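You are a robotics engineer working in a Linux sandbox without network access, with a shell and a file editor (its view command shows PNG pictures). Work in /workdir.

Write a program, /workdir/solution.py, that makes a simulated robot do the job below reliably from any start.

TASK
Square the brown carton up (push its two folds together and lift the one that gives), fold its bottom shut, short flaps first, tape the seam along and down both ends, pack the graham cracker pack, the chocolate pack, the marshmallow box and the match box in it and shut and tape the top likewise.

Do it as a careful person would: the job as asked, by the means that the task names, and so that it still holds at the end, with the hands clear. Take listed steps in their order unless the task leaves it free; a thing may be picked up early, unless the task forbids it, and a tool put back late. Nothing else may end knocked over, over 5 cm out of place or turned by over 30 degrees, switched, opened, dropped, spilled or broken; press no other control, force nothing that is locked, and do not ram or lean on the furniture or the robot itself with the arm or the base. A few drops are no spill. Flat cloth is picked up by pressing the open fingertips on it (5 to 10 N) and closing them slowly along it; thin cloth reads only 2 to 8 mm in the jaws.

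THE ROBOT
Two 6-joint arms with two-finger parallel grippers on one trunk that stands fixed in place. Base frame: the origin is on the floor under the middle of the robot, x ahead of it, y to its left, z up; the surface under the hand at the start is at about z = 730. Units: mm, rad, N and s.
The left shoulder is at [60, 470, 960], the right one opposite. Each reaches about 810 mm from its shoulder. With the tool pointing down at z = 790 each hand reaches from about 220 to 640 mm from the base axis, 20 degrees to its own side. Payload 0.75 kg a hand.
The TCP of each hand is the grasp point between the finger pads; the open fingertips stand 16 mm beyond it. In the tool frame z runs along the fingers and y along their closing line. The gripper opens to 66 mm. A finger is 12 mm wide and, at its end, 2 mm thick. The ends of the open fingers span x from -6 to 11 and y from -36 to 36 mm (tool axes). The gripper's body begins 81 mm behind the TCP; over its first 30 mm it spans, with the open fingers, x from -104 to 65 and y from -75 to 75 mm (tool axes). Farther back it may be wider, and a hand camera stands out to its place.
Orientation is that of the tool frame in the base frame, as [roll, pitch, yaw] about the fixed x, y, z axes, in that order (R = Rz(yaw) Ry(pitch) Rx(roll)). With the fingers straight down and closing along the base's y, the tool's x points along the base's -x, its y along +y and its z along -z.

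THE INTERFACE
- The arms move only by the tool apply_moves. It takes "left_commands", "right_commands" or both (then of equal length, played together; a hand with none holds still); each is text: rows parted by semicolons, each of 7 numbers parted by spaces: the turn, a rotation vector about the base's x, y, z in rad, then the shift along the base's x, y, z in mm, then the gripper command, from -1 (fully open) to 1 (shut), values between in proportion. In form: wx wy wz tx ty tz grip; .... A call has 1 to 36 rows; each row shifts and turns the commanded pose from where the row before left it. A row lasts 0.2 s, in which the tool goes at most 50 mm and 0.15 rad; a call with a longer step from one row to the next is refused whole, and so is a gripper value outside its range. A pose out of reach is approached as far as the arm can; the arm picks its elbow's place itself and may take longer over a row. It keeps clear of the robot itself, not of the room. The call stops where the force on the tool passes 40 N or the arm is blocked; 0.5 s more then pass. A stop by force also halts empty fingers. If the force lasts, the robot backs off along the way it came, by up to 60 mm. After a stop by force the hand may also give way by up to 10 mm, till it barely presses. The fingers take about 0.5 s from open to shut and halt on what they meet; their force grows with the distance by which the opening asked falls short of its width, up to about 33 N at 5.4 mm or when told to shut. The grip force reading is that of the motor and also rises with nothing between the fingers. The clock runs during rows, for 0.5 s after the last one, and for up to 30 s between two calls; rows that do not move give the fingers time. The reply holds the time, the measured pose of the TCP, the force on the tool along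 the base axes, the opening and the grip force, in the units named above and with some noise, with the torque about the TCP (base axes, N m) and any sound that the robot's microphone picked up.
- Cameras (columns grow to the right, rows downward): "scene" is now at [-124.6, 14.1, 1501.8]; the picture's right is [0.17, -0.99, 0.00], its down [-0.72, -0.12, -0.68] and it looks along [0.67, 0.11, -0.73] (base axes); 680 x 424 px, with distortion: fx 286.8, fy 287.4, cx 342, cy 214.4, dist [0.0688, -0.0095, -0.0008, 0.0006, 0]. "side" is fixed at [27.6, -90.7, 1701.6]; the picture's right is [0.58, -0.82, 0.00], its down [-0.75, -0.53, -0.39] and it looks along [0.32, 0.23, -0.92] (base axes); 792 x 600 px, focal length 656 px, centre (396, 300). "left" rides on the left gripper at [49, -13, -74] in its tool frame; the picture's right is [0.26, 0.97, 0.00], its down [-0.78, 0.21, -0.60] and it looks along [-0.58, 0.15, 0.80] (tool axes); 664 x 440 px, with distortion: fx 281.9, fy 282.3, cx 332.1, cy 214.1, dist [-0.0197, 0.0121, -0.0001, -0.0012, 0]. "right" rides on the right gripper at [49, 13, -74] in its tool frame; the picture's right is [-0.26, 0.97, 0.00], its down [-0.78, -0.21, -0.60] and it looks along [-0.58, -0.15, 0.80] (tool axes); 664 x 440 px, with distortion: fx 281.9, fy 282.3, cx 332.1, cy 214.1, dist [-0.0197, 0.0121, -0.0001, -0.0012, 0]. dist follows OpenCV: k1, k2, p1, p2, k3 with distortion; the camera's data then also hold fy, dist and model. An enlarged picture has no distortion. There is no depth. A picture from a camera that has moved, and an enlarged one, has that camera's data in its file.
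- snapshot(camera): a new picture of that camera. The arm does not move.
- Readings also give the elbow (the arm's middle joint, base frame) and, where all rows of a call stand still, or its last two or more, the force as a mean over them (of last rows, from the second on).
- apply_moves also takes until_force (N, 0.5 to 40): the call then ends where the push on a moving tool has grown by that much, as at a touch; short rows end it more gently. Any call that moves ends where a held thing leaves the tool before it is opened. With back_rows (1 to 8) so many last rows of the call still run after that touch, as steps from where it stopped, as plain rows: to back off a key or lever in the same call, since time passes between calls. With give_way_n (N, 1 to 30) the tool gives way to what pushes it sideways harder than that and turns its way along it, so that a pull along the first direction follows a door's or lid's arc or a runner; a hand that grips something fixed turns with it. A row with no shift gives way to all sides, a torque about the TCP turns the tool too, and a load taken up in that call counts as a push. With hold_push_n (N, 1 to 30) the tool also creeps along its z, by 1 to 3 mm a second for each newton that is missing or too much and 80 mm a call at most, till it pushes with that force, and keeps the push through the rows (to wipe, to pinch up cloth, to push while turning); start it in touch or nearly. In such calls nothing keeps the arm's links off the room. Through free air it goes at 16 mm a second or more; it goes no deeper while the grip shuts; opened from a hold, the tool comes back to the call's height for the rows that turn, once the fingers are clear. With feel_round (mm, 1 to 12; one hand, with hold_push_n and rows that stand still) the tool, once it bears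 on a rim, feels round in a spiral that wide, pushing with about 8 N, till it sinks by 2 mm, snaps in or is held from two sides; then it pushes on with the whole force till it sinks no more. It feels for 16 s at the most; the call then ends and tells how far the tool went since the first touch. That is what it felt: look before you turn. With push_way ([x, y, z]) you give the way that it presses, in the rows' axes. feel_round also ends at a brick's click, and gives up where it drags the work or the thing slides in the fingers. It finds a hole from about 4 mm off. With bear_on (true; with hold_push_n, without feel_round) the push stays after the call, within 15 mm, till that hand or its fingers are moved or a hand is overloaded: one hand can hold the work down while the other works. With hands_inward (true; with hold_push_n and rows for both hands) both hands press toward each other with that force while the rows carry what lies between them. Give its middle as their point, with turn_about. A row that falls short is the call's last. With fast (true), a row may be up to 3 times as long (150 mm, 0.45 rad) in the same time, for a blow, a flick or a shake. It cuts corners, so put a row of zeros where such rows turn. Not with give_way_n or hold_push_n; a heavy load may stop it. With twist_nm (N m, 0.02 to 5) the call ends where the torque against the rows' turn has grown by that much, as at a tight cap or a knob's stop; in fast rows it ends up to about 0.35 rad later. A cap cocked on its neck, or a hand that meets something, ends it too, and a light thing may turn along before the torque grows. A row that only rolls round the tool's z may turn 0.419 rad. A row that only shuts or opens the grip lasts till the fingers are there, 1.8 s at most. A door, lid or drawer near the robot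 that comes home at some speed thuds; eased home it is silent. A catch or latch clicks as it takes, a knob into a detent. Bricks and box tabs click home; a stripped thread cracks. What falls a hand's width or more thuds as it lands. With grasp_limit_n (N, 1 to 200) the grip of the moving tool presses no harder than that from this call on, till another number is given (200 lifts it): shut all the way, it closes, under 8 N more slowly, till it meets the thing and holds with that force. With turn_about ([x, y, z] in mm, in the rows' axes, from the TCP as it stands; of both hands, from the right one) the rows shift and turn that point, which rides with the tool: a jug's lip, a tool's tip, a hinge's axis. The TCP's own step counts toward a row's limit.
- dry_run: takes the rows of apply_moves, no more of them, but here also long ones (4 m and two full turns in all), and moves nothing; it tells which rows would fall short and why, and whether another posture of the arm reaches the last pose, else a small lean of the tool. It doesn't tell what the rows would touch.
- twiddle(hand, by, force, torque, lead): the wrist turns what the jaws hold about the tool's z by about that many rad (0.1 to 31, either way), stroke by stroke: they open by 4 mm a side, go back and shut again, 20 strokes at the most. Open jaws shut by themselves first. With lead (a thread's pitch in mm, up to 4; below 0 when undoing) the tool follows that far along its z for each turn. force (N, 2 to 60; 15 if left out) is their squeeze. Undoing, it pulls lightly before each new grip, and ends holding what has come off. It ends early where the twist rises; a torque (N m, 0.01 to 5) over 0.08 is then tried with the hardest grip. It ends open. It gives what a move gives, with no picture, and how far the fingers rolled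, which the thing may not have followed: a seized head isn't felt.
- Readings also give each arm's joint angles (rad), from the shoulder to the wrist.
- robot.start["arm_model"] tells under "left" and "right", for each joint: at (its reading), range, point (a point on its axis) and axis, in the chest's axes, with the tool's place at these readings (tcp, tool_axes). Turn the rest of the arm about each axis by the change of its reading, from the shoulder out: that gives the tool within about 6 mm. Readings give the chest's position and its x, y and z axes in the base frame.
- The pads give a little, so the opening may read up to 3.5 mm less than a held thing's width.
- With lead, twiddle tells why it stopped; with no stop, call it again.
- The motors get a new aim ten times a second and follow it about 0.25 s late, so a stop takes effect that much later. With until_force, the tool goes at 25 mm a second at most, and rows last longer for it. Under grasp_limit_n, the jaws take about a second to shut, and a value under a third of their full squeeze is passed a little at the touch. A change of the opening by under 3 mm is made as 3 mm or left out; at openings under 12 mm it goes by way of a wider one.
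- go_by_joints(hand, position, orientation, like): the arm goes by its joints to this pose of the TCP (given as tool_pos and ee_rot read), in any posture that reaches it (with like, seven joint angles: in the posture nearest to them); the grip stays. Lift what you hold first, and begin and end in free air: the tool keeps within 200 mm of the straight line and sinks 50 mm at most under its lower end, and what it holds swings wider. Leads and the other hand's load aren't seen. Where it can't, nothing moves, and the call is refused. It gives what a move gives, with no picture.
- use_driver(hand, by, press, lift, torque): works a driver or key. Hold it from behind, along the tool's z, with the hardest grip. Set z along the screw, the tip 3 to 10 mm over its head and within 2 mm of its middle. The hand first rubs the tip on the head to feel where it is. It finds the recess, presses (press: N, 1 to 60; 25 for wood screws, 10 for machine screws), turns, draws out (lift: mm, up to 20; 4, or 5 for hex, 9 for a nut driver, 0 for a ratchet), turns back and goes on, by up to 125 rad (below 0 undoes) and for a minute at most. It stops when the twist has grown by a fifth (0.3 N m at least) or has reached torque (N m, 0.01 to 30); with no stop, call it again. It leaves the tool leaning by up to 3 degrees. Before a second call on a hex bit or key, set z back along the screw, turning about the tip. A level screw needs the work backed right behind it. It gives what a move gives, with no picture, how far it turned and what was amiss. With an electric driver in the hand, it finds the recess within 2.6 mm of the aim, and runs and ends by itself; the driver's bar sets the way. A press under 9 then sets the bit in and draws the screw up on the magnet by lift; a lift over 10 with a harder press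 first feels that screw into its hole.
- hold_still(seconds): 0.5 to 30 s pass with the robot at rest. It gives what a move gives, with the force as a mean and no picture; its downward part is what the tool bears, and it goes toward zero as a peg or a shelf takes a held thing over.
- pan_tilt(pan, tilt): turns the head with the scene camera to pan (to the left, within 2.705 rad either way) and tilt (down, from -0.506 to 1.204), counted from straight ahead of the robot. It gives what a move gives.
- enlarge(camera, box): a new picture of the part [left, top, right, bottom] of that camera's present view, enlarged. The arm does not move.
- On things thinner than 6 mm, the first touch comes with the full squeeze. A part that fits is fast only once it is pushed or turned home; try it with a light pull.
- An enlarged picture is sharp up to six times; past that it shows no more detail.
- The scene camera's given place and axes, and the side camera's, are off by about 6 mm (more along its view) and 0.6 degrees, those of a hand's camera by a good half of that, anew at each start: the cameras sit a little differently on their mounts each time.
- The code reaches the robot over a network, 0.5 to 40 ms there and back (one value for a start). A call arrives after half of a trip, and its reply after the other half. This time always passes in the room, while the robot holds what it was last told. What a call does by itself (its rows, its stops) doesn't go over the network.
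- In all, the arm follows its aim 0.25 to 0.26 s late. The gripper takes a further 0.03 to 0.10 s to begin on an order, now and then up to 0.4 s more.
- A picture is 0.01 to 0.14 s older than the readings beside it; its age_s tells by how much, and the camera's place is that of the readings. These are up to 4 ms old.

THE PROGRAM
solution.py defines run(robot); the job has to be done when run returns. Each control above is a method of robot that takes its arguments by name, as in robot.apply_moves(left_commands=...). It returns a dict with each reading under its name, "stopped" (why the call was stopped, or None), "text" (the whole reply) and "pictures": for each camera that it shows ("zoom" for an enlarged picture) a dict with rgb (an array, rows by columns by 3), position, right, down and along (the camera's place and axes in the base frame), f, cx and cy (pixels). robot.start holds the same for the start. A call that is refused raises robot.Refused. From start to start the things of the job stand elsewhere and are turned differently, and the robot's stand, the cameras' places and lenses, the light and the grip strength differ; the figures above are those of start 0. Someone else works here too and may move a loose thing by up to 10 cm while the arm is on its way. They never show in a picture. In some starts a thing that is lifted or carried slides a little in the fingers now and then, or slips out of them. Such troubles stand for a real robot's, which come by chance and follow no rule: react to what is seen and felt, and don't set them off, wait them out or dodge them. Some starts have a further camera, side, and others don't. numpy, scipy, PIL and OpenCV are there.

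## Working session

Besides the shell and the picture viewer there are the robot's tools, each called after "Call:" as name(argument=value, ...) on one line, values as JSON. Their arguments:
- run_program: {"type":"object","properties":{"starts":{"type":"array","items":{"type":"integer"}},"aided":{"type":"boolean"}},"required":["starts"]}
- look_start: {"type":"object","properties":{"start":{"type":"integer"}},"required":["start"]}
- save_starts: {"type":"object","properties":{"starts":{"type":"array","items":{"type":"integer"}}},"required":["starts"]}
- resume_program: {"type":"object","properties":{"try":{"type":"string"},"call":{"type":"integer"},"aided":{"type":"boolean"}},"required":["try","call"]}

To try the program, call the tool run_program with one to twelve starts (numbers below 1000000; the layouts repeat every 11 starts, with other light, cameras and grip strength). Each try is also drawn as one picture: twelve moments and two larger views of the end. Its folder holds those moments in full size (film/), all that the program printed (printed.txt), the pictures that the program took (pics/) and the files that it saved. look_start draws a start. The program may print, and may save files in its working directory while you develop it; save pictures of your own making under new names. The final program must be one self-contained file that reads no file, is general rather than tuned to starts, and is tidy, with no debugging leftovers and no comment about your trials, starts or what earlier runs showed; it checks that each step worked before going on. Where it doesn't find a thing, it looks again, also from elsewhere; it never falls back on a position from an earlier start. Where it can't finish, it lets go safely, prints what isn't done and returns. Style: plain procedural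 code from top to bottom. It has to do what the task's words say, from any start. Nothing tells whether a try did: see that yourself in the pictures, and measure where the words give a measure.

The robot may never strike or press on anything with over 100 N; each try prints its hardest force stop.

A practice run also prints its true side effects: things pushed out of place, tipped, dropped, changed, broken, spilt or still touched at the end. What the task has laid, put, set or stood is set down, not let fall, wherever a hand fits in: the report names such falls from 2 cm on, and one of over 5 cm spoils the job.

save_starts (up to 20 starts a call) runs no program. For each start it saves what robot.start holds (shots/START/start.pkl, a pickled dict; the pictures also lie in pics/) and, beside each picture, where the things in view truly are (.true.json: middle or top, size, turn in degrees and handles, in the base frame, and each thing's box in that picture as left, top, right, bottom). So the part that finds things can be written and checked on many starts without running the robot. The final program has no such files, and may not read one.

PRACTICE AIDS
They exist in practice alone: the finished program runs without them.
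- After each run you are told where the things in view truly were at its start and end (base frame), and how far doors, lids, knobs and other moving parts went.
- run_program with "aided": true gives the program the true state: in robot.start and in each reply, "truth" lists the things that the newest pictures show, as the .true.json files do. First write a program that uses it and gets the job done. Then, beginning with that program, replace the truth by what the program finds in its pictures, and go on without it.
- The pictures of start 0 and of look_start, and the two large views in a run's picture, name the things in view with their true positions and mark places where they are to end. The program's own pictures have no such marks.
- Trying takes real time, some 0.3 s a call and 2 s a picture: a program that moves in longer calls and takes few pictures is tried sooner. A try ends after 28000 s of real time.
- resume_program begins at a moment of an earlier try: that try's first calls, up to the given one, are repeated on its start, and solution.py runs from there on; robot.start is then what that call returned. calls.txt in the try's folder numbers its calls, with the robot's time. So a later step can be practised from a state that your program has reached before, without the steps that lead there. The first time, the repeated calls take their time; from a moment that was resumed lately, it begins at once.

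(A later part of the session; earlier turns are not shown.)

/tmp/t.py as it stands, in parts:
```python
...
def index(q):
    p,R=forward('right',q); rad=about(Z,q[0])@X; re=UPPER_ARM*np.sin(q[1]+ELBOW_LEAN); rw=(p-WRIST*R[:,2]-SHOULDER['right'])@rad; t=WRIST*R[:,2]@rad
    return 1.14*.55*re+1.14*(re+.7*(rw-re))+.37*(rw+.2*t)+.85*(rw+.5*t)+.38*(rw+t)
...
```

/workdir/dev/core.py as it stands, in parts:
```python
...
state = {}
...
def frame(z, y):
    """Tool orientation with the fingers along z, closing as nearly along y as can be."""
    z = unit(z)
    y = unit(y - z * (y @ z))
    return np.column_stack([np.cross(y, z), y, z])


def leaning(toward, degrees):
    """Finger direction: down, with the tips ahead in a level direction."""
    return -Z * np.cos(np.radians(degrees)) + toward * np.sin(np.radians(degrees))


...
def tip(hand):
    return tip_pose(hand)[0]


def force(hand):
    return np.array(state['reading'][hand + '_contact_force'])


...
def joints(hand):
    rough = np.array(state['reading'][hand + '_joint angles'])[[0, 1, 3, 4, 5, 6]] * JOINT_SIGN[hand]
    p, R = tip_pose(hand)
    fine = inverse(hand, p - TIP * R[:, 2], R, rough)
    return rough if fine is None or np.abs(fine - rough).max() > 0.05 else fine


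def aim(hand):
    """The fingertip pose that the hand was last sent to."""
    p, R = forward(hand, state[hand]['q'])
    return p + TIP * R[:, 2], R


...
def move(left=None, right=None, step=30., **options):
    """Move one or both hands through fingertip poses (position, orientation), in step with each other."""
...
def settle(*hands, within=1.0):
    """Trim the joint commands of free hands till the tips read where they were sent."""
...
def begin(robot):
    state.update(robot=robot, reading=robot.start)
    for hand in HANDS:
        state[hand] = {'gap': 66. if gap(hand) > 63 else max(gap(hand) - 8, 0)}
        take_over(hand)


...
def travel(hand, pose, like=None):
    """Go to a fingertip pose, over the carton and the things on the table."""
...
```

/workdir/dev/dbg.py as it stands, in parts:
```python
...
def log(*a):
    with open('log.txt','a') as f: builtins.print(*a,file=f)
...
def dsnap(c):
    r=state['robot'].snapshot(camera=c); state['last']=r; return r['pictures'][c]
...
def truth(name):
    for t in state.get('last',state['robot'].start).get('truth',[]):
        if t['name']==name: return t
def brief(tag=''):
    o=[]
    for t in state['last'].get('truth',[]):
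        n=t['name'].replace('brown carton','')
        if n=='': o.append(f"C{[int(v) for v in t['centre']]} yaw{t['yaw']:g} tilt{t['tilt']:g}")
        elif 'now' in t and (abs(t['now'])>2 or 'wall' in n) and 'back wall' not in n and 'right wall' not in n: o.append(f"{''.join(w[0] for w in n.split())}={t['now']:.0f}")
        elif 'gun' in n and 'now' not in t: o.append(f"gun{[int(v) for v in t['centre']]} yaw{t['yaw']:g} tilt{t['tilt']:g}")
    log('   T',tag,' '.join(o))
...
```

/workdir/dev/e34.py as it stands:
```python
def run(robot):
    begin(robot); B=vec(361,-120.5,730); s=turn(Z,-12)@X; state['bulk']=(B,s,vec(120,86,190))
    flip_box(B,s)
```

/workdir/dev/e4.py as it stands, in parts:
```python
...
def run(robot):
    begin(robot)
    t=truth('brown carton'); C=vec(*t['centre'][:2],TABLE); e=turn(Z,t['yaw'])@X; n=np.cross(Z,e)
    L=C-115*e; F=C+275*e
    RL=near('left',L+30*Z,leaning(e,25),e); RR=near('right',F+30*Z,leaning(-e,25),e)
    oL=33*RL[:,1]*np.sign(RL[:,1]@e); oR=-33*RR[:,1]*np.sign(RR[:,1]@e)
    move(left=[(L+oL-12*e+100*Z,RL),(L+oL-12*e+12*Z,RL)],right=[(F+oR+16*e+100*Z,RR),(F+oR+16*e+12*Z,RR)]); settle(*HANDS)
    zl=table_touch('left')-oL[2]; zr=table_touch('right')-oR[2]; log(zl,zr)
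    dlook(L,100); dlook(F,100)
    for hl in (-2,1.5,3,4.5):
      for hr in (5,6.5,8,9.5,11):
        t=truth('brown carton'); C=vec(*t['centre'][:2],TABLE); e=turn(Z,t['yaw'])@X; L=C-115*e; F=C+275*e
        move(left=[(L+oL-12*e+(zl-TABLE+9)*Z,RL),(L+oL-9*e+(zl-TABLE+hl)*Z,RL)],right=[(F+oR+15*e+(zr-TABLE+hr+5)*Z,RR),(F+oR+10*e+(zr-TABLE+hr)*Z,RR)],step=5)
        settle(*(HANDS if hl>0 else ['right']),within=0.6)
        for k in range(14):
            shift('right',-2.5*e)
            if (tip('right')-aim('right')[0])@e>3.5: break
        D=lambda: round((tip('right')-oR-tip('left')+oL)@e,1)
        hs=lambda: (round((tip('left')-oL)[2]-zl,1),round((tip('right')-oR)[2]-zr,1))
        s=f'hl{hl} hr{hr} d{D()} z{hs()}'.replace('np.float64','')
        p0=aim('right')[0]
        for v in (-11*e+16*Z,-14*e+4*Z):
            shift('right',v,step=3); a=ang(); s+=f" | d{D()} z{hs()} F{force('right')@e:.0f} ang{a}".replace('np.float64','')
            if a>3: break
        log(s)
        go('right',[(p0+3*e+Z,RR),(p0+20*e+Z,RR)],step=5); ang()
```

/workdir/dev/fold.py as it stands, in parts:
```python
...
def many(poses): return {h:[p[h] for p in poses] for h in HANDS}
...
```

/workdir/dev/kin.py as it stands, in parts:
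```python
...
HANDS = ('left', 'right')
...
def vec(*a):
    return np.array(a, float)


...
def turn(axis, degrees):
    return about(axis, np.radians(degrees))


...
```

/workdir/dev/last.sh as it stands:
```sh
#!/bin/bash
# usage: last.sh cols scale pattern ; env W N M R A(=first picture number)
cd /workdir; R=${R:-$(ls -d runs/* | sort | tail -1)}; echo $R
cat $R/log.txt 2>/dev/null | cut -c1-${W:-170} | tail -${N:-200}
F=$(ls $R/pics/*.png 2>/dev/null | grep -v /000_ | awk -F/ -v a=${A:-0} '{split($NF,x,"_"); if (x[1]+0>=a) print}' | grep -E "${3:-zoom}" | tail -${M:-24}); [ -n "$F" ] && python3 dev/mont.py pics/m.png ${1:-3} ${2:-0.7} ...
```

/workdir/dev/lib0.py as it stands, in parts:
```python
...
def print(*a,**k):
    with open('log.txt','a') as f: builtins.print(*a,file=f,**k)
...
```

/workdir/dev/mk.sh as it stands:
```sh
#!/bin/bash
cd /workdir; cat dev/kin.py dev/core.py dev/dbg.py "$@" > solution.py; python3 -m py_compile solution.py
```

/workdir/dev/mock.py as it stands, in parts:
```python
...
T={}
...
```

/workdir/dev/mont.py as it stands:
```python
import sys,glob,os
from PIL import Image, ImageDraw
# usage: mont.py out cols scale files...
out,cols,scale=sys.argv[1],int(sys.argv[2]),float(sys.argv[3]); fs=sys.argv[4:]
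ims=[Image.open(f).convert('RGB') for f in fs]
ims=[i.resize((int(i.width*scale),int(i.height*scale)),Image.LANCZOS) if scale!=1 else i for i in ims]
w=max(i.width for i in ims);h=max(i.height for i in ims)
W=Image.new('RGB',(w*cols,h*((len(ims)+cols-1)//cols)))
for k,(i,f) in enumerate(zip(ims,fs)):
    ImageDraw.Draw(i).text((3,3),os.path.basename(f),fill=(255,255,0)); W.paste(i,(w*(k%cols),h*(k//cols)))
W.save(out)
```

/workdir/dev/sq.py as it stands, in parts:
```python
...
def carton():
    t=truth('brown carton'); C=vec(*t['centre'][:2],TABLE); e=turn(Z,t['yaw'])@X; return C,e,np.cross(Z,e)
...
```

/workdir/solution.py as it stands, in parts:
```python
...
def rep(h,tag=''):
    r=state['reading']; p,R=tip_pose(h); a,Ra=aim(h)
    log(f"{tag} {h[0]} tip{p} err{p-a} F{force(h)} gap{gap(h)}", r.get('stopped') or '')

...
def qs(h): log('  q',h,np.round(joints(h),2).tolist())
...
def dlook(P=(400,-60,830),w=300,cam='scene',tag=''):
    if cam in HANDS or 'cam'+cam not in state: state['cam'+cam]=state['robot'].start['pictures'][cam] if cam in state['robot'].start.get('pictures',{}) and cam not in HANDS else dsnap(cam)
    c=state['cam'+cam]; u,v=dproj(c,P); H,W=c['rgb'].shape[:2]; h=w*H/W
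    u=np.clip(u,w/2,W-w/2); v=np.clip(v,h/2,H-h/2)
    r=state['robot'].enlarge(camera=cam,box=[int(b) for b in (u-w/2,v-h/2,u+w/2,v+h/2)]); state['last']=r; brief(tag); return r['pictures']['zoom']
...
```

```bash
cd /workdir; cat > dev/e35.py <<'E'
def show(tag=''):
    dsnap('scene'); t=truth('brown carton back wall'); brief(tag+' '+' '.join('%s %s'%(tip(h).round(),force(h).round()) for h in HANDS)+str(t and t['centre']))
def run(robot):
    begin(robot); B=vec(361,-120.5,730); s=turn(Z,-12)@X; w=np.cross(Z,s); state['bulk']=(B,s,vec(120,86,190))
    state['left']['gap']=0; state['right']['gap']=66
    def V(z,half,lean,roll):
        return {'left':(B+z*Z+half*w,frame(leaning(-w,45),w)),'right':(B+z*Z-half*w,frame(leaning(w,lean),Z)@turn(Z,roll))}
    for h,(p,R) in V(200,125,90,0).items(): travel(h,(p,R))
    for lean,roll,g in ((90,0,66),(90,0,40),(90,0,0),(90,-45,66),(90,-90,66),(80,-90,66),(70,-90,66)):
        try:
            state['right']['gap']=g
            move(**V(130,115,lean,roll)); settle(*HANDS); move(**V(130,76,lean,roll),step=4); show('  clamp'); log(aim('right')[1][:,0],joints('right'))
            move(**V(160,76,lean,roll),step=4); show(str((lean,roll,g))); move(**V(125,76,lean,roll),step=4); move(**V(130,115,lean,roll),step=6)
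        except Trouble: log('no',lean,roll)
E
dev/mk.sh dev/fold.py dev/e35.py; python3 -W ignore dev/mock.py 10 v | cut -c1-80 | grep -v '  T'
```

```text
mock ok 32 calls 68.0 s
[-1.   0.2 -0. ] [ 0.3  0.7  2.4  2.   1.5 -1.5]
[-1.   0.2 -0. ] [ 0.3  0.7  2.4  2.   1.5 -1.5]
[-1.   0.2 -0. ] [ 0.3  0.7  2.4  2.   1.5 -1.5]
[-0.7  0.1 -0.7] [ 0.3  0.7  2.4  2.   1.5 -2.3]
no 90 -90
[-0.  -0.2 -1. ] [ 0.3  0.5  2.5  2.   1.3 -3. ]
[-0.1 -0.3 -0.9] [ 0.3  0.4  2.5  2.   1.1 -2.8]
```

Call:
resume_program(try="064_start10", call=302, aided=true)

```text
start 10: the program ran to its end; ended at 554 s after 72 calls; force stops 0; side effects: campfire box is still touched; picture: runs/073_start10/film.png
truly, at the start (base frame, mm): brown carton middle [460.0, 10.0, 732.0], turned -90.0 degrees; graham cracker pack middle [320.0, 268.0, 750.0], turned 77.0 degrees; brown carton inside top [415.0, 10.0, 813.0], turned -90.0 degrees; chocolate pack middle [426.0, 298.0, 743.0], turned 97.0 degrees; marshmallow box middle [516.0, 245.0, 751.0], turned -89.0 degrees; match box middle [670.0, 260.0, 743.0], turned 36.0 degrees; brown carton front bottom flap middle [369.0, 10.0, 732.0], turned to 0.0 degrees (shut 90.0, open 0.0); brown carton left bottom flap middle [373.0, 45.0, 738.0], turned to 0.0 degrees (shut 90.0, open 0.0); brown carton back bottom flap middle [369.0, -150.0, 741.0], turned to 0.0 degrees (shut 90.0, open 0.0); brown carton left wall middle [460.0, 45.0, 738.0], turned to 2.0 degrees (shut 90.0, open 0.0); brown carton back wall middle [460.0, -150.0, 741.0], turned to 178.0 degrees (shut 90.0, open 0.0); brown carton right bottom flap middle [373.0, -185.0, 735.0], turned to -0.0 degrees (shut 90.0, open 0.0); brown carton left top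 flap middle [547.0, 45.0, 738.0], turned to 0.0 degrees (shut 90.0, open 0.0); brown carton front top flap middle [551.0, 10.0, 732.0], turned to 0.0 degrees (shut 90.0, open 0.0); brown carton back top flap middle [551.0, -150.0, 741.0], turned to 0.0 degrees (shut 90.0, open 0.0)
truly, at the end (base frame, mm): brown carton middle [378.0, -10.0, 859.0], turned 171.0 degrees; graham cracker pack middle [320.0, 268.0, 750.0], turned 77.0 degrees; brown carton inside top [366.0, -81.0, 918.0], turned 171.0 degrees; chocolate pack middle [426.0, 298.0, 743.0], turned 97.0 degrees; marshmallow box middle [516.0, 245.0, 751.0], turned -89.0 degrees; match box middle [670.0, 260.0, 743.0], turned 36.0 degrees; brown carton front bottom flap middle [373.0, -40.0, 916.0], turned to 90.1 degrees (shut 90.0, open 0.0); brown carton back wall middle [355.0, -169.0, 890.0], turned to 89.0 degrees (shut 90.0, open 0.0); brown carton back top flap middle [352.0, -186.0, 800.0], turned to 0.3 degrees (shut 90.0, open 0.0); brown carton front top flap middle [375.0, -29.0, 769.0], turned to 2.0 degrees (shut 90.0, open 0.0); brown carton right bottom flap middle [292.0, -68.0, 920.0], turned to 89.9 degrees (shut 90.0, open 0.0); brown carton left bottom flap middle [443.0, -94.0, 921.0], turned to 89.9 degrees (shut 90.0, open 0.0); brown carton back bottom flap middle [363.0, -120.0, 932.0], turned to 90.1 degrees (shut 90.0, open 0.0); brown carton right wall middle [251.0, -71.0, 874.0], turned to 91.0 degrees (shut 90.0, open 0.0); brown carton left wall middle [481.0, -108.0, 874.0], turned to 91.0 degrees (shut 90.0, open 0.0); brown carton right top flap middle [248.0, -87.0, 789.0], turned to 0.0 degrees (shut 90.0, open 0.0)
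truly, parts that move: brown carton front bottom flap turns from 90 (shut) to 0 (open) degrees: 0 at the start, 0 to 90.2 on the way, 90.1 at the end; brown carton left bottom flap turns from 90 (shut) to 0 (open) degrees: 0 at the start, 0 to 90.1 on the way, 89.9 at the end; brown carton back bottom flap turns from 90 (shut) to 0 (open) degrees: 0 at the start, 0 to 90.3 on the way, 90.1 at the end; brown carton left wall turns from 90 (shut) to 0 (open) degrees: 2 at the start, 2 to 91.1 on the way, 91 at the end; brown carton back wall turns from 90 (shut) to 0 (open) degrees: 178 at the start, 88.9 to 178 on the way, 89 at the end; brown carton right bottom flap turns from 90 (shut) to 0 (open) degrees: -0 at the start, -0 to 90.1 on the way, 89.9 at the end; brown carton left top flap turns from 90 (shut) to 0 (open) degrees: 0 at the start, 0 to 0 on the way, 0 at the end; brown carton front top flap turns from 90 (shut) to 0 (open) degrees: 0 at the start, -1 to 6.6 on the way, 2 at the end
```

```bash
cd /workdir; dev/last.sh 4 0.55 nothing | sed 's/np.float64//g; s/array//g; s/ [bfrl]bf.*//' | grep -v '^\['
```

```text
runs/073_start10
   T   clamp [390. -33. 861.] [-5. 23.  6.] [ 353. -204.  863.] [ -6. -20.   8.][352.0, -199.0, 862.0] C[385, -39, 861] yaw167 tilt90
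   T (90, 0, 66) [389. -32. 881.] [ 2. 12. -4.] [ 349. -199.  888.] [ -0. -12.  -5.][348.0, -195.0, 887.0] C[386, -36, 881] yaw166 tilt88
   T   clamp [387. -34. 860.] [-7. 25.  8.] [ 354. -205.  859.] [ -6. -22.   6.][346.0, -199.0, 863.0] C[383, -40, 861] yaw166 tilt90
   T (90, 0, 40) [386. -32. 879.] [ 2. 14. -3.] [ 350. -201.  887.] [  3. -14.  -6.][343.0, -195.0, 890.0] C[383, -36, 879] yaw165 tilt86
   T   clamp [387. -34. 861.] [-7. 27.  9.] [ 355. -205.  859.] [ -7. -23.   6.][346.0, -199.0, 861.0] C[383, -40, 861] yaw166 tilt90
   T (90, 0, 0) [384. -32. 875.] [-0. 12. -6.] [ 350. -200.  891.] [  2. -11.  -3.][341.0, -193.0, 892.0] C[381, -36, 876] yaw165 tilt84
   T   clamp [386. -34. 860.] [-7. 24.  8.] [ 355. -205.  861.] [ -7. -21.  10.][345.0, -198.0, 861.0] C[381, -39, 861] yaw166 tilt90
   T (90, -45, 66) [386. -32. 879.] [ 0. 13. -4.] [ 353. -203.  887.] [  3. -14.  -6.][344.0, -195.0, 886.0] C[383, -36, 879] yaw165 tilt88
no 90 -90
   T   clamp [387. -35. 860.] [-8. 25.  9.] [ 356. -206.  859.] [ -7. -21.   9.][347.0, -200.0, 861.0] C[382, -40, 861] yaw166 tilt90
   T (80, -90, 66) [382. -33. 874.] [-1. 10. -7.] [ 354. -202.  891.] [  5. -11.  -3.][346.0, -196.0, 893.0] C[379, -37, 874] yaw167 tilt83
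   T   clamp [390. -36. 861.] [-3. 20.  7.] [ 348. -204.  853.] [ -6. -17.   3.][355.0, -202.0, 862.0] C[386, -42, 861] yaw168 tilt90
   T (70, -90, 66) [388. -34. 876.] [ 4. 11. -5.] [ 346. -199.  887.] [  0. -10.  -3.][356.0, -198.0, 889.0] C[385, -37, 876] yaw169 tilt85
```

```bash
cd /workdir
cat > dev/flip.py <<'E'
def clamp(centre,s,roll,half,rise=0):
    """The right hand's open fingertips and the left hand's shut ones on the long walls of the carton."""
    w=np.cross(Z,s); up=turn(w,roll-20)@Z; a=np.radians(15*np.cos(np.radians(roll)))
    return {'left':(centre+(half+1.5)*w+rise*Z,frame(leaning(-w,45),w)),
            'right':(centre-(half+5.5*abs(np.sin(a)))*w,frame(w*np.cos(a)-up*np.sin(a),np.cross(w,up)))}
def flip_box(B,s):
    w=np.cross(Z,s); C=lambda z,roll,half,rise=0: clamp(B+z*Z,s,roll,half,rise); L=lambda tag: (rep('left',tag),rep('right'),dlook((380,-100,880),260,tag=tag))
    state['left']['gap']=0; state['right']['gap']=60
    for h,(p,R) in C(122,0,125).items(): travel(h,(p+40*Z,R))
    move(**C(122,0,100),step=15); settle(*HANDS); qs('right')
    for half in np.arange(92,66,-3.):
        move(**C(122,0,half),step=4)
        squeeze=(tip('left')-aim('left')[0]-tip('right')+aim('right')[0])@w
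        log(half,squeeze,force('left')@w,force('right')@w)
        if squeeze>13: break
    L('clamped'); move(**C(200,0,half,5),step=10); L('lifted')
    for r in (45,90,135,180): move(**many([C(200,r-k,half,5) for k in (30,15,0)]),step=20); L(str(r)); qs('right')
    move(**C(80,180,half,3),step=10); L('low'); move(**C(58,180,half),step=4); L('down')
    move(**C(60,180,105),step=8); move(**C(200,180,150),step=20); L('free')
E
dev/mk.sh dev/fold.py dev/flip.py dev/e34.py; python3 -W ignore dev/mock.py 10 v | grep -E 'mock|  q|Trou|line'; python3 - <<'E'
exec(open('/workdir/solution.py').read())
s=turn(Z,-12)@X
for r in (0,90,180): print(r,clamp(vec(0,0,0),s,r,80)['right'][1].T.round(2).tolist())
E
```

```text
0 [[-0.27, 0.32, 0.91], [0.92, -0.2, 0.34], [0.29, 0.93, -0.24]]
90 [[0.92, -0.2, 0.34], [0.33, -0.07, -0.94], [0.21, 0.98, -0.0]]
180 [[0.27, -0.32, -0.91], [-0.92, 0.2, -0.34], [0.29, 0.93, -0.24]]Traceback (most recent call last):
  File "/workdir/dev/mock.py", line 27, in <module>
    rb=Rb(); G['run'](rb); print('mock ok',rb.n,'calls',rb.r['t'],'s')
             ~~~~~~~~^^^^
  File "solution.py", line 488, in run
    flip_box(B,s)
    ~~~~~~~~^^^^^
  File "solution.py", line 483, in flip_box
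    for r in (45,90,135,180): move(**many([C(200,r-k,half,5) for k in (30,15,0)]),step=20); L(str(r)); qs('right')
                              ~~~~^^^^^^^^^^^^^^^^^^^^^^^^^^^^^^^^^^^^^^^^^^^^^^^^^^^^^^^^
  File "solution.py", line 242, in move
    raise Trouble('a pose is out of reach')
Trouble: a pose is out of reach
```

```bash
cd /workdir; sed -i 's/up=turn(w,roll-20)@Z/up=turn(w,12-roll)@Z/' dev/flip.py; dev/mk.sh dev/fold.py dev/flip.py dev/e34.py; python3 -W ignore dev/mock.py 10 v | grep -E 'mock|  q|Trou|line'
```

```text
mock ok 21 calls 39.9 s
  q right [0.18, 0.47, 2.46, 1.84, 1.25, 0.43]
  q right [0.34, 0.21, 2.54, 2.14, 1.19, -0.25]
  q right [0.29, 0.38, 2.47, 2.05, 1.43, -1.1]
  q right [0.24, 0.34, 2.36, 1.8, 1.36, -1.71]
  q right [0.29, 0.19, 2.43, 1.83, 1.13, -2.4]
```

Call:
resume_program(try="064_start10", call=302, aided=true)

```text
start 10: the program ran to its end; ended at 505 s after 34 calls; force stops 0; side effects: none; picture: runs/074_start10/film.png
truly, at the start (base frame, mm): brown carton middle [460.0, 10.0, 732.0], turned -90.0 degrees; graham cracker pack middle [320.0, 268.0, 750.0], turned 77.0 degrees; brown carton inside top [415.0, 10.0, 813.0], turned -90.0 degrees; chocolate pack middle [426.0, 298.0, 743.0], turned 97.0 degrees; marshmallow box middle [516.0, 245.0, 751.0], turned -89.0 degrees; match box middle [670.0, 260.0, 743.0], turned 36.0 degrees; brown carton front bottom flap middle [369.0, 10.0, 732.0], turned to 0.0 degrees (shut 90.0, open 0.0); brown carton left bottom flap middle [373.0, 45.0, 738.0], turned to 0.0 degrees (shut 90.0, open 0.0); brown carton back bottom flap middle [369.0, -150.0, 741.0], turned to 0.0 degrees (shut 90.0, open 0.0); brown carton left wall middle [460.0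, 45.0, 738.0], turned to 2.0 degrees (shut 90.0, open 0.0); brown carton back wall middle [460.0, -150.0, 741.0], turned to 178.0 degrees (shut 90.0, open 0.0); brown carton right bottom flap middle [373.0, -185.0, 735.0], turned to -0.0 degrees (shut 90.0, open 0.0); brown carton left top flap middle [547.0, 45.0, 738.0], turned to 0.0 degrees (shut 90.0, open 0.0); brown carton front top flap middle [551.0, 10.0, 732.0], turned to 0.0 degrees (shut 90.0, open 0.0); brown carton back top flap middle [551.0, -150.0, 741.0], turned to 0.0 degrees (shut 90.0, open 0.0)
truly, at the end (base frame, mm): brown carton middle [341.0, -21.0, 849.0], turned 87.0 degrees; graham cracker pack middle [320.0, 268.0, 750.0], turned 77.0 degrees; brown carton inside top [292.0, -100.0, 847.0], turned 87.0 degrees; chocolate pack middle [426.0, 298.0, 743.0], turned 97.0 degrees; marshmallow box middle [516.0, 245.0, 751.0], turned -89.0 degrees; match box middle [670.0, 260.0, 743.0], turned 36.0 degrees; brown carton front top flap middle [432.0, -27.0, 848.0], turned to 1.3 degrees (shut 90.0, open 0.0); brown carton back wall middle [332.0, -184.0, 849.0], turned to 88.9 degrees (shut 90.0, open 0.0); brown carton left wall middle [336.0, -105.0, 965.0], turned to 91.1 degrees (shut 90.0, open 0.0); brown carton left top flap middle [424.0, -110.0, 965.0], turned to 0.0 degrees (shut 90.0, open 0.0); brown carton front bottom flap middle [288.0, -59.0, 848.0], turned to 90.2 degrees (shut 90.0, open 0.0); brown carton back top flap middle [423.0, -188.0, 849.0], turned to 1.4 degrees (shut 90.0, open 0.0); brown carton back bottom flap middle [284.0, -141.0, 849.0], turned to 90.2 degrees (shut 90.0, open 0.0); brown carton left bottom flap middle [290.0, -102.0, 925.0], turned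 to 90.0 degrees (shut 90.0, open 0.0); brown carton right bottom flap middle [290.0, -98.0, 772.0], turned to 90.0 degrees (shut 90.0, open 0.0); brown carton right top flap middle [424.0, -105.0, 733.0], turned to 1.2 degrees (shut 90.0, open 0.0)
truly, parts that move: brown carton front bottom flap turns from 90 (shut) to 0 (open) degrees: 0 at the start, 0 to 90.2 on the way, 90.2 at the end; brown carton left bottom flap turns from 90 (shut) to 0 (open) degrees: 0 at the start, 0 to 90.1 on the way, 90 at the end; brown carton back bottom flap turns from 90 (shut) to 0 (open) degrees: 0 at the start, 0 to 90.3 on the way, 90.2 at the end; brown carton left wall turns from 90 (shut) to 0 (open) degrees: 2 at the start, 2 to 91.1 on the way, 91.1 at the end; brown carton back wall turns from 90 (shut) to 0 (open) degrees: 178 at the start, 88.9 to 178 on the way, 88.9 at the end; brown carton right bottom flap turns from 90 (shut) to 0 (open) degrees: -0 at the start, -0 to 90.1 on the way, 90 at the end; brown carton left top flap turns from 90 (shut) to 0 (open) degrees: 0 at the start, 0 to 0 on the way, 0 at the end; brown carton front top flap turns from 90 (shut) to 0 (open) degrees: 0 at the start, 0 to 1.3 on the way, 1.3 at the end
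```

```bash
cd /workdir; dev/last.sh 4 0.55 | sed 's/ [bfrl]bf.*//'
```

```text
runs/074_start10
  q right [0.17, 0.47, 2.46, 1.84, 1.25, 0.43]
92.0 0.34256344782420556 3.1579672306557898 -1.7620709405057922
89.0 -0.24852374492788828 3.8880260615932265 -0.9379705217551957
86.0 0.77357697611722 5.692641994152907 -3.6474836363172978
83.0 6.125043702911907 9.524435633836305 -9.397763311564976
80.0 11.766669888994734 14.710985830800752 -13.880224278118927
77.0 17.588238129992163 17.930363914811533 -17.511652571505007
clamped l tip[387.5 -34.  851.3] err[10.2  9.8 -0.7] F[-5.5 19.5  5.6] gap0.0 
 r tip[ 349.4 -204.3  850.5] err[ 4.7 -7.1 -1.5] F[ -6.6 -16.5   7.5] gap59.9 
   T clamped C[381, -39, 861] yaw168 tilt90
lifted l tip[386.2 -33.1 924.7] err[  8.9  10.6 -10.3] F[ 1.1 10.7 -3.5] gap0.0 
 r tip[ 349.5 -201.9  929.4] err[ 4.9 -4.7 -0.6] F[ -2.7 -12.   -3.1] gap60.5 
   T lifted C[383, -37, 934] yaw168 tilt88
45 l tip[388.5 -32.9 927.8] err[11.2 10.8 -7.2] F[ 3.4 10.6 -3.4] gap0.0 
 r tip[ 350.  -201.9  928.8] err[ 5.2 -5.1 -1.2] F[ -0.3 -12.4   2.7] gap60.2 
   T 45 C[370, -33, 933] yaw169 tilt88
  q right [0.3, 0.21, 2.56, 2.12, 1.21, -0.25]
90 l tip[391.  -31.5 930.1] err[13.7 12.2 -4.9] F[ 5.6 12.2 -2.6] gap0.0 
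 r tip[ 349.3 -199.5  927.9] err[ 4.4 -3.7 -2.1] F[ -6.3 -13.4   2.2] gap60.2 
   T 90 C[373, -31, 935] yaw166 tilt87
  q right [0.24, 0.38, 2.48, 2.02, 1.45, -1.09]
135 l tip[390.3 -33.2 934.8] err[13.  10.5 -0.2] F[ 4.5  7.1 -1.1] gap0.0 
 r tip[ 347.1 -199.8  927.9] err[ 2.3 -3.  -2.1] F[-3.4 -8.5 -6.1] gap60.2 
   T 135 C[371, -34, 939] yaw167 tilt89
  q right [0.2, 0.34, 2.37, 1.76, 1.37, -1.7]
180 l tip[388.7 -34.7 937.9] err[11.4  9.   2.9] F[3.7 6.9 0.1] gap0.0 
 r tip[ 348.3 -201.7  925.9] err[ 3.6 -4.5 -4.1] F[ 4.3 -7.8 -6.5] gap60.2 
   T 180 C[367, -35, 937] yaw168 tilt90
  q right [0.24, 0.19, 2.44, 1.79, 1.14, -2.38]
low l tip[392.9 -31.5 813.9] err[15.6 12.2  0.9] F[ 2.9 14.1  7.2] gap0.0 
 r tip[ 354.3 -201.4  818.4] err[ 9.6 -4.1  8.4] F[ -7.5 -17.9  17.6] gap60.2 
   T low C[353, -31, 848] yaw79 tilt91
down l tip[394.1 -32.  789.5] err[16.8 11.7  1.5] F[-4.3 22.7  8.8] gap0.0 
 r tip[ 355.2 -201.9  794.9] err[10.5 -4.7  6.9] F[ -4.3 -16.6  12.4] gap60.2 
   T down C[353, -32, 848] yaw79 tilt91
free l tip[394.7  28.5 929.4] err[ 2.2  0.9 -0.6] F[ 0.1 -0.7 -2.9] gap0.0 
 r tip[ 331.  -269.   929.7] err[ 1.4 -0.4 -0.3] F[ 2.6  1.  -2.6] gap59.9 
   T free C[341, -21, 849] yaw87 tilt91 lw=91
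```

View /workdir/pics/m.png

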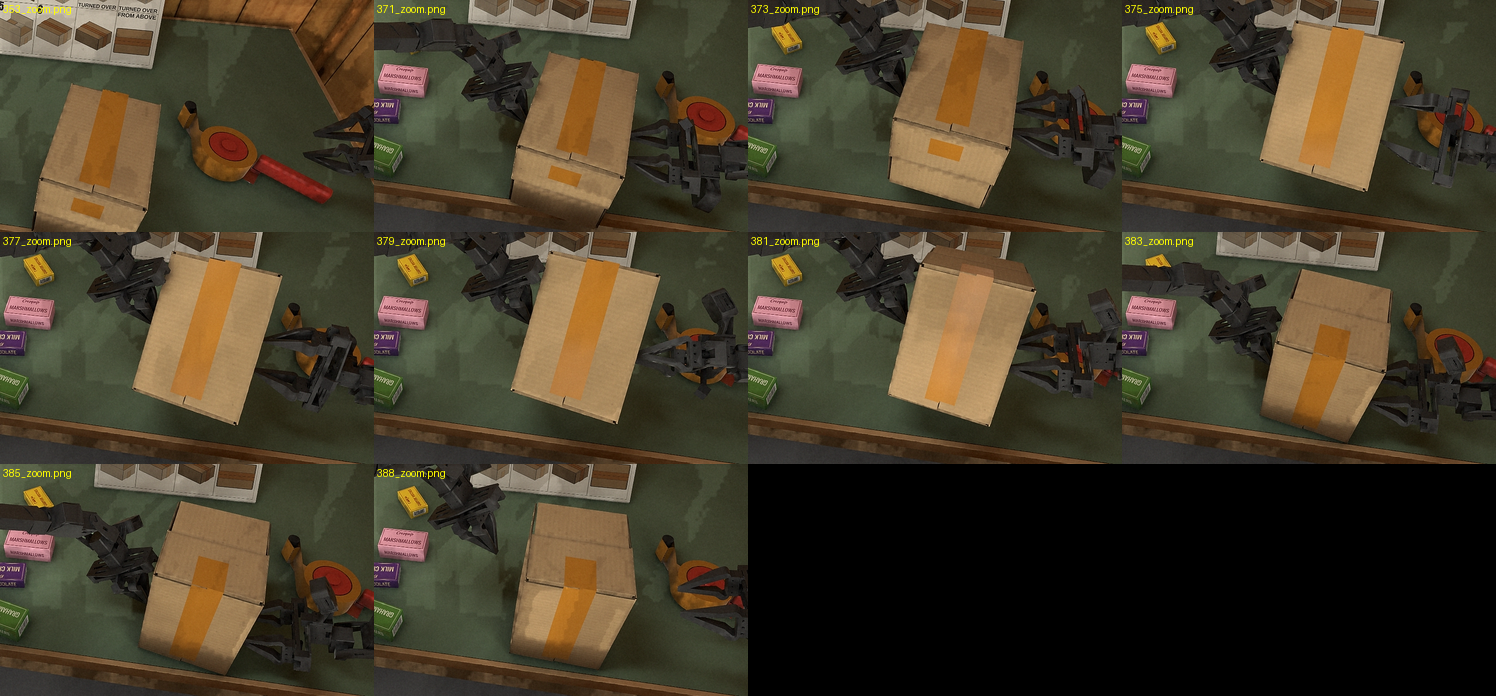

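```bash
cd /workdir; python3 - <<'E'
s=open('dev/flip.py').read()
a=s.index("    return {'left'"); b=s.index('def flip_box')
s=s[:a]+"""    return {h:(centre-(half+5.5*abs(np.sin(a)))*u+(h=='left')*rise*Z,frame(u*np.cos(a)-up*np.sin(a),np.cross(u,up))) for h,u in zip(HANDS,(-w,w))}
"""+s[b:]
s=s.replace("state['left']['gap']=0; state['right']['gap']=60","state['left']['gap']=state['right']['gap']=50").replace("        log(half,squeeze,force('left')@w,force('right')@w)\n","").replace("qs('right')","qs('right'); qs('left')")
open('dev/flip.py','w').write(s)
E
dev/mk.sh dev/fold.py dev/flip.py dev/e34.py; python3 -W ignore dev/mock.py 10 v | grep -E 'mock|  q|Trou|line'
```

```text
mock ok 21 calls 42.3 s
  q right [0.18, 0.47, 2.46, 1.84, 1.25, 0.43]
  q left [-0.66, 0.83, 1.52, -1.66, 1.12, -1.04]
  q right [0.34, 0.21, 2.54, 2.14, 1.19, -0.25]
  q left [-0.74, 0.66, 1.61, -1.89, 0.99, -0.24]
  q right [0.29, 0.38, 2.47, 2.05, 1.43, -1.1]
  q left [-0.72, 0.77, 1.52, -1.92, 1.2, 0.58]
  q right [0.24, 0.34, 2.36, 1.8, 1.36, -1.71]
  q left [-0.69, 0.81, 1.35, -1.67, 1.25, 1.16]
  q right [0.29, 0.19, 2.43, 1.83, 1.13, -2.4]
  q left [-0.71, 0.7, 1.45, -1.59, 1.06, 1.87]
```

Call:
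resume_program(try="064_start10", call=302, aided=true)

```text
start 10: the program ran to its end; ended at 507 s after 33 calls; force stops 0; side effects: none; picture: runs/075_start10/film.png
truly, at the start (base frame, mm): brown carton middle [460.0, 10.0, 732.0], turned -90.0 degrees; graham cracker pack middle [320.0, 268.0, 750.0], turned 77.0 degrees; brown carton inside top [415.0, 10.0, 813.0], turned -90.0 degrees; chocolate pack middle [426.0, 298.0, 743.0], turned 97.0 degrees; marshmallow box middle [516.0, 245.0, 751.0], turned -89.0 degrees; match box middle [670.0, 260.0, 743.0], turned 36.0 degrees; brown carton front bottom flap middle [369.0, 10.0, 732.0], turned to 0.0 degrees (shut 90.0, open 0.0); brown carton left bottom flap middle [373.0, 45.0, 738.0], turned to 0.0 degrees (shut 90.0, open 0.0); brown carton back bottom flap middle [369.0, -150.0, 741.0], turned to 0.0 degrees (shut 90.0, open 0.0); brown carton left wall middle [460.0, 45.0, 738.0], turned to 2.0 degrees (shut 90.0, open 0.0); brown carton back wall middle [460.0, -150.0, 741.0], turned to 178.0 degrees (shut 90.0, open 0.0); brown carton right bottom flap middle [373.0, -185.0, 735.0], turned to -0.0 degrees (shut 90.0, open 0.0); brown carton left top flap middle [547.0, 45.0, 738.0], turned to 0.0 degrees (shut 90.0, open 0.0); brown carton front top flap middle [551.0, 10.0, 732.0], turned to 0.0 degrees (shut 90.0, open 0.0); brown carton back top flap middle [551.0, -150.0, 741.0], turned to 0.0 degrees (shut 90.0, open 0.0)
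truly, at the end (base frame, mm): brown carton middle [409.0, -47.0, 849.0], turned 80.0 degrees; graham cracker pack middle [320.0, 268.0, 750.0], turned 77.0 degrees; chocolate pack middle [426.0, 298.0, 743.0], turned 97.0 degrees; marshmallow box middle [516.0, 245.0, 751.0], turned -89.0 degrees; match box middle [670.0, 260.0, 743.0], turned 36.0 degrees; brown carton front top flap middle [319.0, -32.0, 849.0], turned to 0.6 degrees (shut 90.0, open 0.0); brown carton back top flap middle [290.0, -191.0, 848.0], turned to 1.5 degrees (shut 90.0, open 0.0); brown carton back wall middle [380.0, -208.0, 849.0], turned to 88.8 degrees (shut 90.0, open 0.0); brown carton right top flap middle [309.0, -110.0, 965.0], turned to 0.0 degrees (shut 90.0, open 0.0); brown carton front bottom flap middle [452.0, -96.0, 849.0], turned to 90.2 degrees (shut 90.0, open 0.0); brown carton right wall middle [395.0, -126.0, 965.0], turned to 91.2 degrees (shut 90.0, open 0.0); brown carton back bottom flap middle [437.0, -177.0, 848.0], turned to 90.2 degrees (shut 90.0, open 0.0); brown carton right bottom flap middle [441.0, -134.0, 925.0], turned to 90.0 degrees (shut 90.0, open 0.0); brown carton left bottom flap middle [440.0, -139.0, 772.0], turned to 90.0 degrees (shut 90.0, open 0.0); brown carton left top flap middle [308.0, -115.0, 733.0], turned to 1.2 degrees (shut 90.0, open 0.0); brown carton left wall middle [394.0, -130.0, 732.0], turned to 91.2 degrees (shut 90.0, open 0.0)
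truly, parts that move: brown carton front bottom flap turns from 90 (shut) to 0 (open) degrees: 0 at the start, 0 to 90.2 on the way, 90.2 at the end; brown carton left bottom flap turns from 90 (shut) to 0 (open) degrees: 0 at the start, 0 to 90.1 on the way, 90 at the end; brown carton back bottom flap turns from 90 (shut) to 0 (open) degrees: 0 at the start, 0 to 90.3 on the way, 90.2 at the end; brown carton left wall turns from 90 (shut) to 0 (open) degrees: 2 at the start, 2 to 91.2 on the way, 91.2 at the end; brown carton back wall turns from 90 (shut) to 0 (open) degrees: 178 at the start, 88.8 to 178 on the way, 88.8 at the end; brown carton right bottom flap turns from 90 (shut) to 0 (open) degrees: -0 at the start, -0 to 90.1 on the way, 90 at the end; brown carton left top flap turns from 90 (shut) to 0 (open) degrees: 0 at the start, 0 to 1.2 on the way, 1.2 at the end; brown carton front top flap turns from 90 (shut) to 0 (open) degrees: 0 at the start, 0 to 1.1 on the way, 0.6 at the end
```

```bash
cd /workdir; dev/last.sh 4 0.5 | sed 's/ [bfrl]bf.*//' | grep -v '  q '
```

```text
runs/075_start10
clamped l tip[389.4 -29.7 854.3] err[10.9  8.2  2.3] F[-4.  18.4  4.6] gap49.7 
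 r tip[ 349.1 -210.2  852. ] err[ 5.7 -7.1  0. ] F[ -6.8 -17.1   7.2] gap49.7 
   T clamped C[384, -45, 861] yaw167 tilt90
lifted l tip[390.4 -28.1 926.8] err[11.9  9.8 -8.2] F[ 2.8 12.6 -3.8] gap50.5 
 r tip[ 346.3 -207.2  927.9] err[ 2.8 -4.1 -2.1] F[ -3.5 -12.5  -3.9] gap50.2 
   T lifted C[378, -42, 920] yaw169 tilt84
45 l tip[397.2 -24.9 931.1] err[18.7 13.4 -3.9] F[ 3.5 14.2  0.4] gap50.2 
 r tip[ 351.  -208.8  928.2] err[ 7.5 -6.1 -1.8] F[ -1.  -14.    2.1] gap50.0 
   T 45 C[373, -40, 933] yaw169 tilt88
90 l tip[396.  -26.6 932.9] err[17.7 12.7 -2.1] F[-1.1 18.7  1.3] gap50.2 
 r tip[ 350.1 -207.5  929.8] err[ 6.4 -5.8 -0.2] F[ -6.9 -15.3   3.5] gap50.0 
   T 90 C[361, -37, 931] yaw-7 tilt90
135 l tip[391.1 -29.7 931.5] err[12.6  8.7 -3.5] F[ 2.   7.6 -3.9] gap50.5 
 r tip[ 346.6 -204.7  930.7] err[ 3.1 -2.   0.7] F[-3.3 -8.7 -4. ] gap50.0 
   T 135 C[354, -36, 918] yaw-12 tilt90
180 l tip[389.1 -29.8 928.8] err[10.5  8.1 -6.2] F[ 7.4  3.6 -3.5] gap50.5 
 r tip[ 347.8 -205.6  929.3] err[ 4.4 -2.6 -0.7] F[ 2.7 -6.8 -3.4] gap50.2 
   T 180 C[416, -55, 865] yaw134 tilt84
low l tip[391.1 -28.8 809.6] err[12.6  9.1 -3.4] F[-2.7 13.6  2.2] gap50.2 
 r tip[ 354.2 -205.9  818. ] err[10.7 -2.8  8. ] F[ -5.5 -15.1  13.4] gap49.7 
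   T low C[414, -47, 849] yaw80 tilt89
down l tip[390.4 -29.  784.2] err[11.9  8.9 -3.8] F[-2.  12.8  2.2] gap50.5 
 r tip[ 353.4 -206.7  793.6] err[ 9.9 -3.6  5.6] F[ -4.1 -12.9  10.3] gap50.0 
   T down C[414, -47, 849] yaw80 tilt89 lw=91
free l tip[392.4  27.2 928.1] err[-0.1 -0.4 -1.9] F[ 4.9 -3.4 -3.2] gap50.5 
 r tip[ 330.1 -267.8  930.6] err[0.5 0.8 0.6] F[ 2.8  1.1 -2.5] gap50.0 
   T free C[409, -47, 849] yaw80 tilt89
```

View /workdir/pics/m.png

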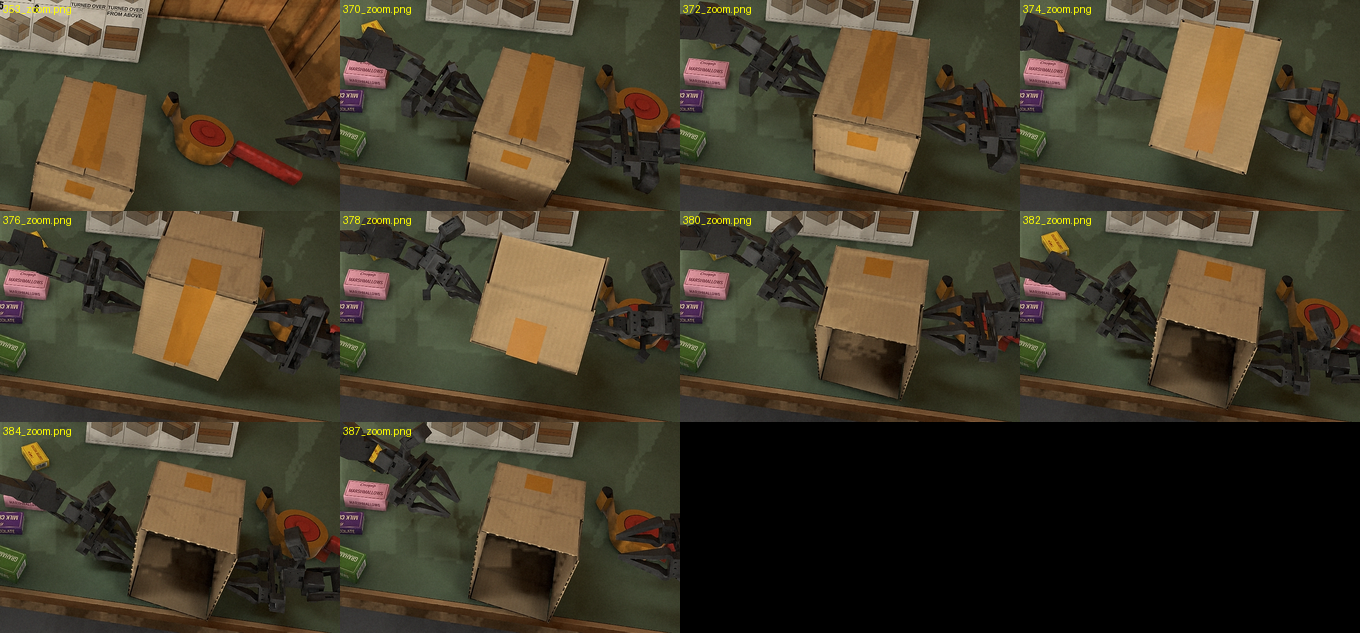

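```bash
cd /workdir; cat > dev/flip.py <<'E'
def clamp(centre,s,roll,half,rise=0):
    """Both hands' shut fingertips on the long walls of the carton."""
    w=np.cross(Z,s); up=turn(w,-roll)@Z; a=np.radians(25*np.cos(np.radians(roll))); out={}
    for h,u in zip(HANDS,(-w,w)):
        R=frame(u*np.cos(a)-up*np.sin(a),up)
        out[h]=(centre-half*u+(h=='left')*rise*Z,R if R[:,0]@np.cross(w,up)>0 else R@np.diag([-1,-1,1]))
    return out
def flip_box(B,s):
    w=np.cross(Z,s); C=lambda z,roll,half,rise=0: clamp(B+z*Z,s,roll,half,rise); L=lambda tag: (rep('left',tag),rep('right'),dlook((380,-100,880),260,tag=tag))
    squeeze=lambda: (tip('left')-aim('left')[0]-tip('right')+aim('right')[0])@w
    state['left']['gap']=state['right']['gap']=0
    for h,(p,R) in C(118,0,125).items(): travel(h,(p+40*Z,R))
    move(**C(118,0,100),step=15); settle(*HANDS); qs('right'); qs('left')
    for half in np.arange(92,66,-2.):
        move(**C(118,0,half),step=4)
        if squeeze()>14: break
    L('clamped'); move(**C(200,0,half,6),step=10); L('lifted')
    for r in range(30,181,30):
        half+=np.clip(squeeze()-15,-6,6)/2
        move(**many([C(200,r-k,half,6) for k in (15,0)]),step=20); L('%d half %.1f'%(r,half))
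    qs('right'); qs('left')
    move(**C(85,180,half,3),step=10); L('low'); move(**C(62,180,half),step=4); L('down')
    move(**C(64,180,105),step=8); move(**C(200,180,150),step=20); L('free')
E
dev/mk.sh dev/fold.py dev/flip.py dev/e34.py; python3 -W ignore dev/mock.py 10 v | grep -E 'mock|  q|Trou|line'
```

```text
mock ok 28 calls 52.8 s
  q right [0.25, 0.33, 2.49, 1.87, 1.02, 1.9]
  q left [-0.69, 0.75, 1.55, -1.53, 0.93, -2.53]
  q right [0.41, 0.08, 2.38, 1.76, 0.85, -0.82]
  q left [-0.78, 0.65, 1.39, -1.37, 0.89, 0.27]
```

Call:
resume_program(try="064_start10", call=302, aided=true)

```text
start 10: the program ran to its end; ended at 519 s after 46 calls; force stops 3, the hardest at 45 N; side effects: none; picture: runs/076_start10/film.png
truly, at the start (base frame, mm): brown carton middle [460.0, 10.0, 732.0], turned -90.0 degrees; graham cracker pack middle [320.0, 268.0, 750.0], turned 77.0 degrees; brown carton inside top [415.0, 10.0, 813.0], turned -90.0 degrees; chocolate pack middle [426.0, 298.0, 743.0], turned 97.0 degrees; marshmallow box middle [516.0, 245.0, 751.0], turned -89.0 degrees; match box middle [670.0, 260.0, 743.0], turned 36.0 degrees; brown carton front bottom flap middle [369.0, 10.0, 732.0], turned to 0.0 degrees (shut 90.0, open 0.0); brown carton left bottom flap middle [373.0, 45.0, 738.0], turned to 0.0 degrees (shut 90.0, open 0.0); brown carton back bottom flap middle [369.0, -150.0, 741.0], turned to 0.0 degrees (shut 90.0, open 0.0); brown carton left wall middle [460.0, 45.0, 738.0], turned to 2.0 degrees (shut 90.0, open 0.0); brown carton back wall middle [460.0, -150.0, 741.0], turned to 178.0 degrees (shut 90.0, open 0.0); brown carton right bottom flap middle [373.0, -185.0, 735.0], turned to -0.0 degrees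 (shut 90.0, open 0.0); brown carton left top flap middle [547.0, 45.0, 738.0], turned to 0.0 degrees (shut 90.0, open 0.0); brown carton front top flap middle [551.0, 10.0, 732.0], turned to 0.0 degrees (shut 90.0, open 0.0); brown carton back top flap middle [551.0, -150.0, 741.0], turned to 0.0 degrees (shut 90.0, open 0.0)
truly, at the end (base frame, mm): brown carton middle [389.0, -23.0, 861.0], turned 165.0 degrees; graham cracker pack middle [320.0, 268.0, 750.0], turned 77.0 degrees; brown carton inside top [367.0, -102.0, 906.0], turned 165.0 degrees; chocolate pack middle [426.0, 298.0, 743.0], turned 97.0 degrees; marshmallow box middle [516.0, 245.0, 751.0], turned -89.0 degrees; match box middle [670.0, 260.0, 743.0], turned 36.0 degrees; brown carton front bottom flap middle [378.0, -63.0, 912.0], turned to 90.2 degrees (shut 90.0, open 0.0); brown carton back wall middle [348.0, -182.0, 861.0], turned to 88.9 degrees (shut 90.0, open 0.0); brown carton back bottom flap middle [359.0, -143.0, 912.0], turned to 90.3 degrees (shut 90.0, open 0.0); brown carton right bottom flap middle [295.0, -82.0, 908.0], turned to 90.0 degrees (shut 90.0, open 0.0); brown carton front top flap middle [388.0, -25.0, 770.0], turned to 2.0 degrees (shut 90.0, open 0.0); brown carton left bottom flap middle [442.0, -124.0, 908.0], turned to 90.0 degrees (shut 90.0, open 0.0); brown carton right wall middle [256.0, -72.0, 861.0], turned to 91.1 degrees (shut 90.0, open 0.0); brown carton back top flap middle [348.0, -183.0, 770.0], turned to -0.9 degrees (shut 90.0, open 0.0); brown carton left wall middle [481.0, -134.0, 861.0], turned to 91.1 degrees (shut 90.0, open 0.0); brown carton right top flap middle [256.0, -71.0, 774.0], turned to 0.0 degrees (shut 90.0, open 0.0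)
truly, parts that move: brown carton front bottom flap turns from 90 (shut) to 0 (open) degrees: 0 at the start, 0 to 90.2 on the way, 90.2 at the end; brown carton left bottom flap turns from 90 (shut) to 0 (open) degrees: 0 at the start, 0 to 90.1 on the way, 90 at the end; brown carton back bottom flap turns from 90 (shut) to 0 (open) degrees: 0 at the start, 0 to 90.3 on the way, 90.3 at the end; brown carton left wall turns from 90 (shut) to 0 (open) degrees: 2 at the start, 2 to 91.1 on the way, 91.1 at the end; brown carton back wall turns from 90 (shut) to 0 (open) degrees: 178 at the start, 88.9 to 178 on the way, 88.9 at the end; brown carton right bottom flap turns from 90 (shut) to 0 (open) degrees: -0 at the start, -0 to 90.1 on the way, 90 at the end; brown carton left top flap turns from 90 (shut) to 0 (open) degrees: 0 at the start, 0 to 0 on the way, 0 at the end; brown carton front top flap turns from 90 (shut) to 0 (open) degrees: 0 at the start, 0 to 11 on the way, 2 at the end
```

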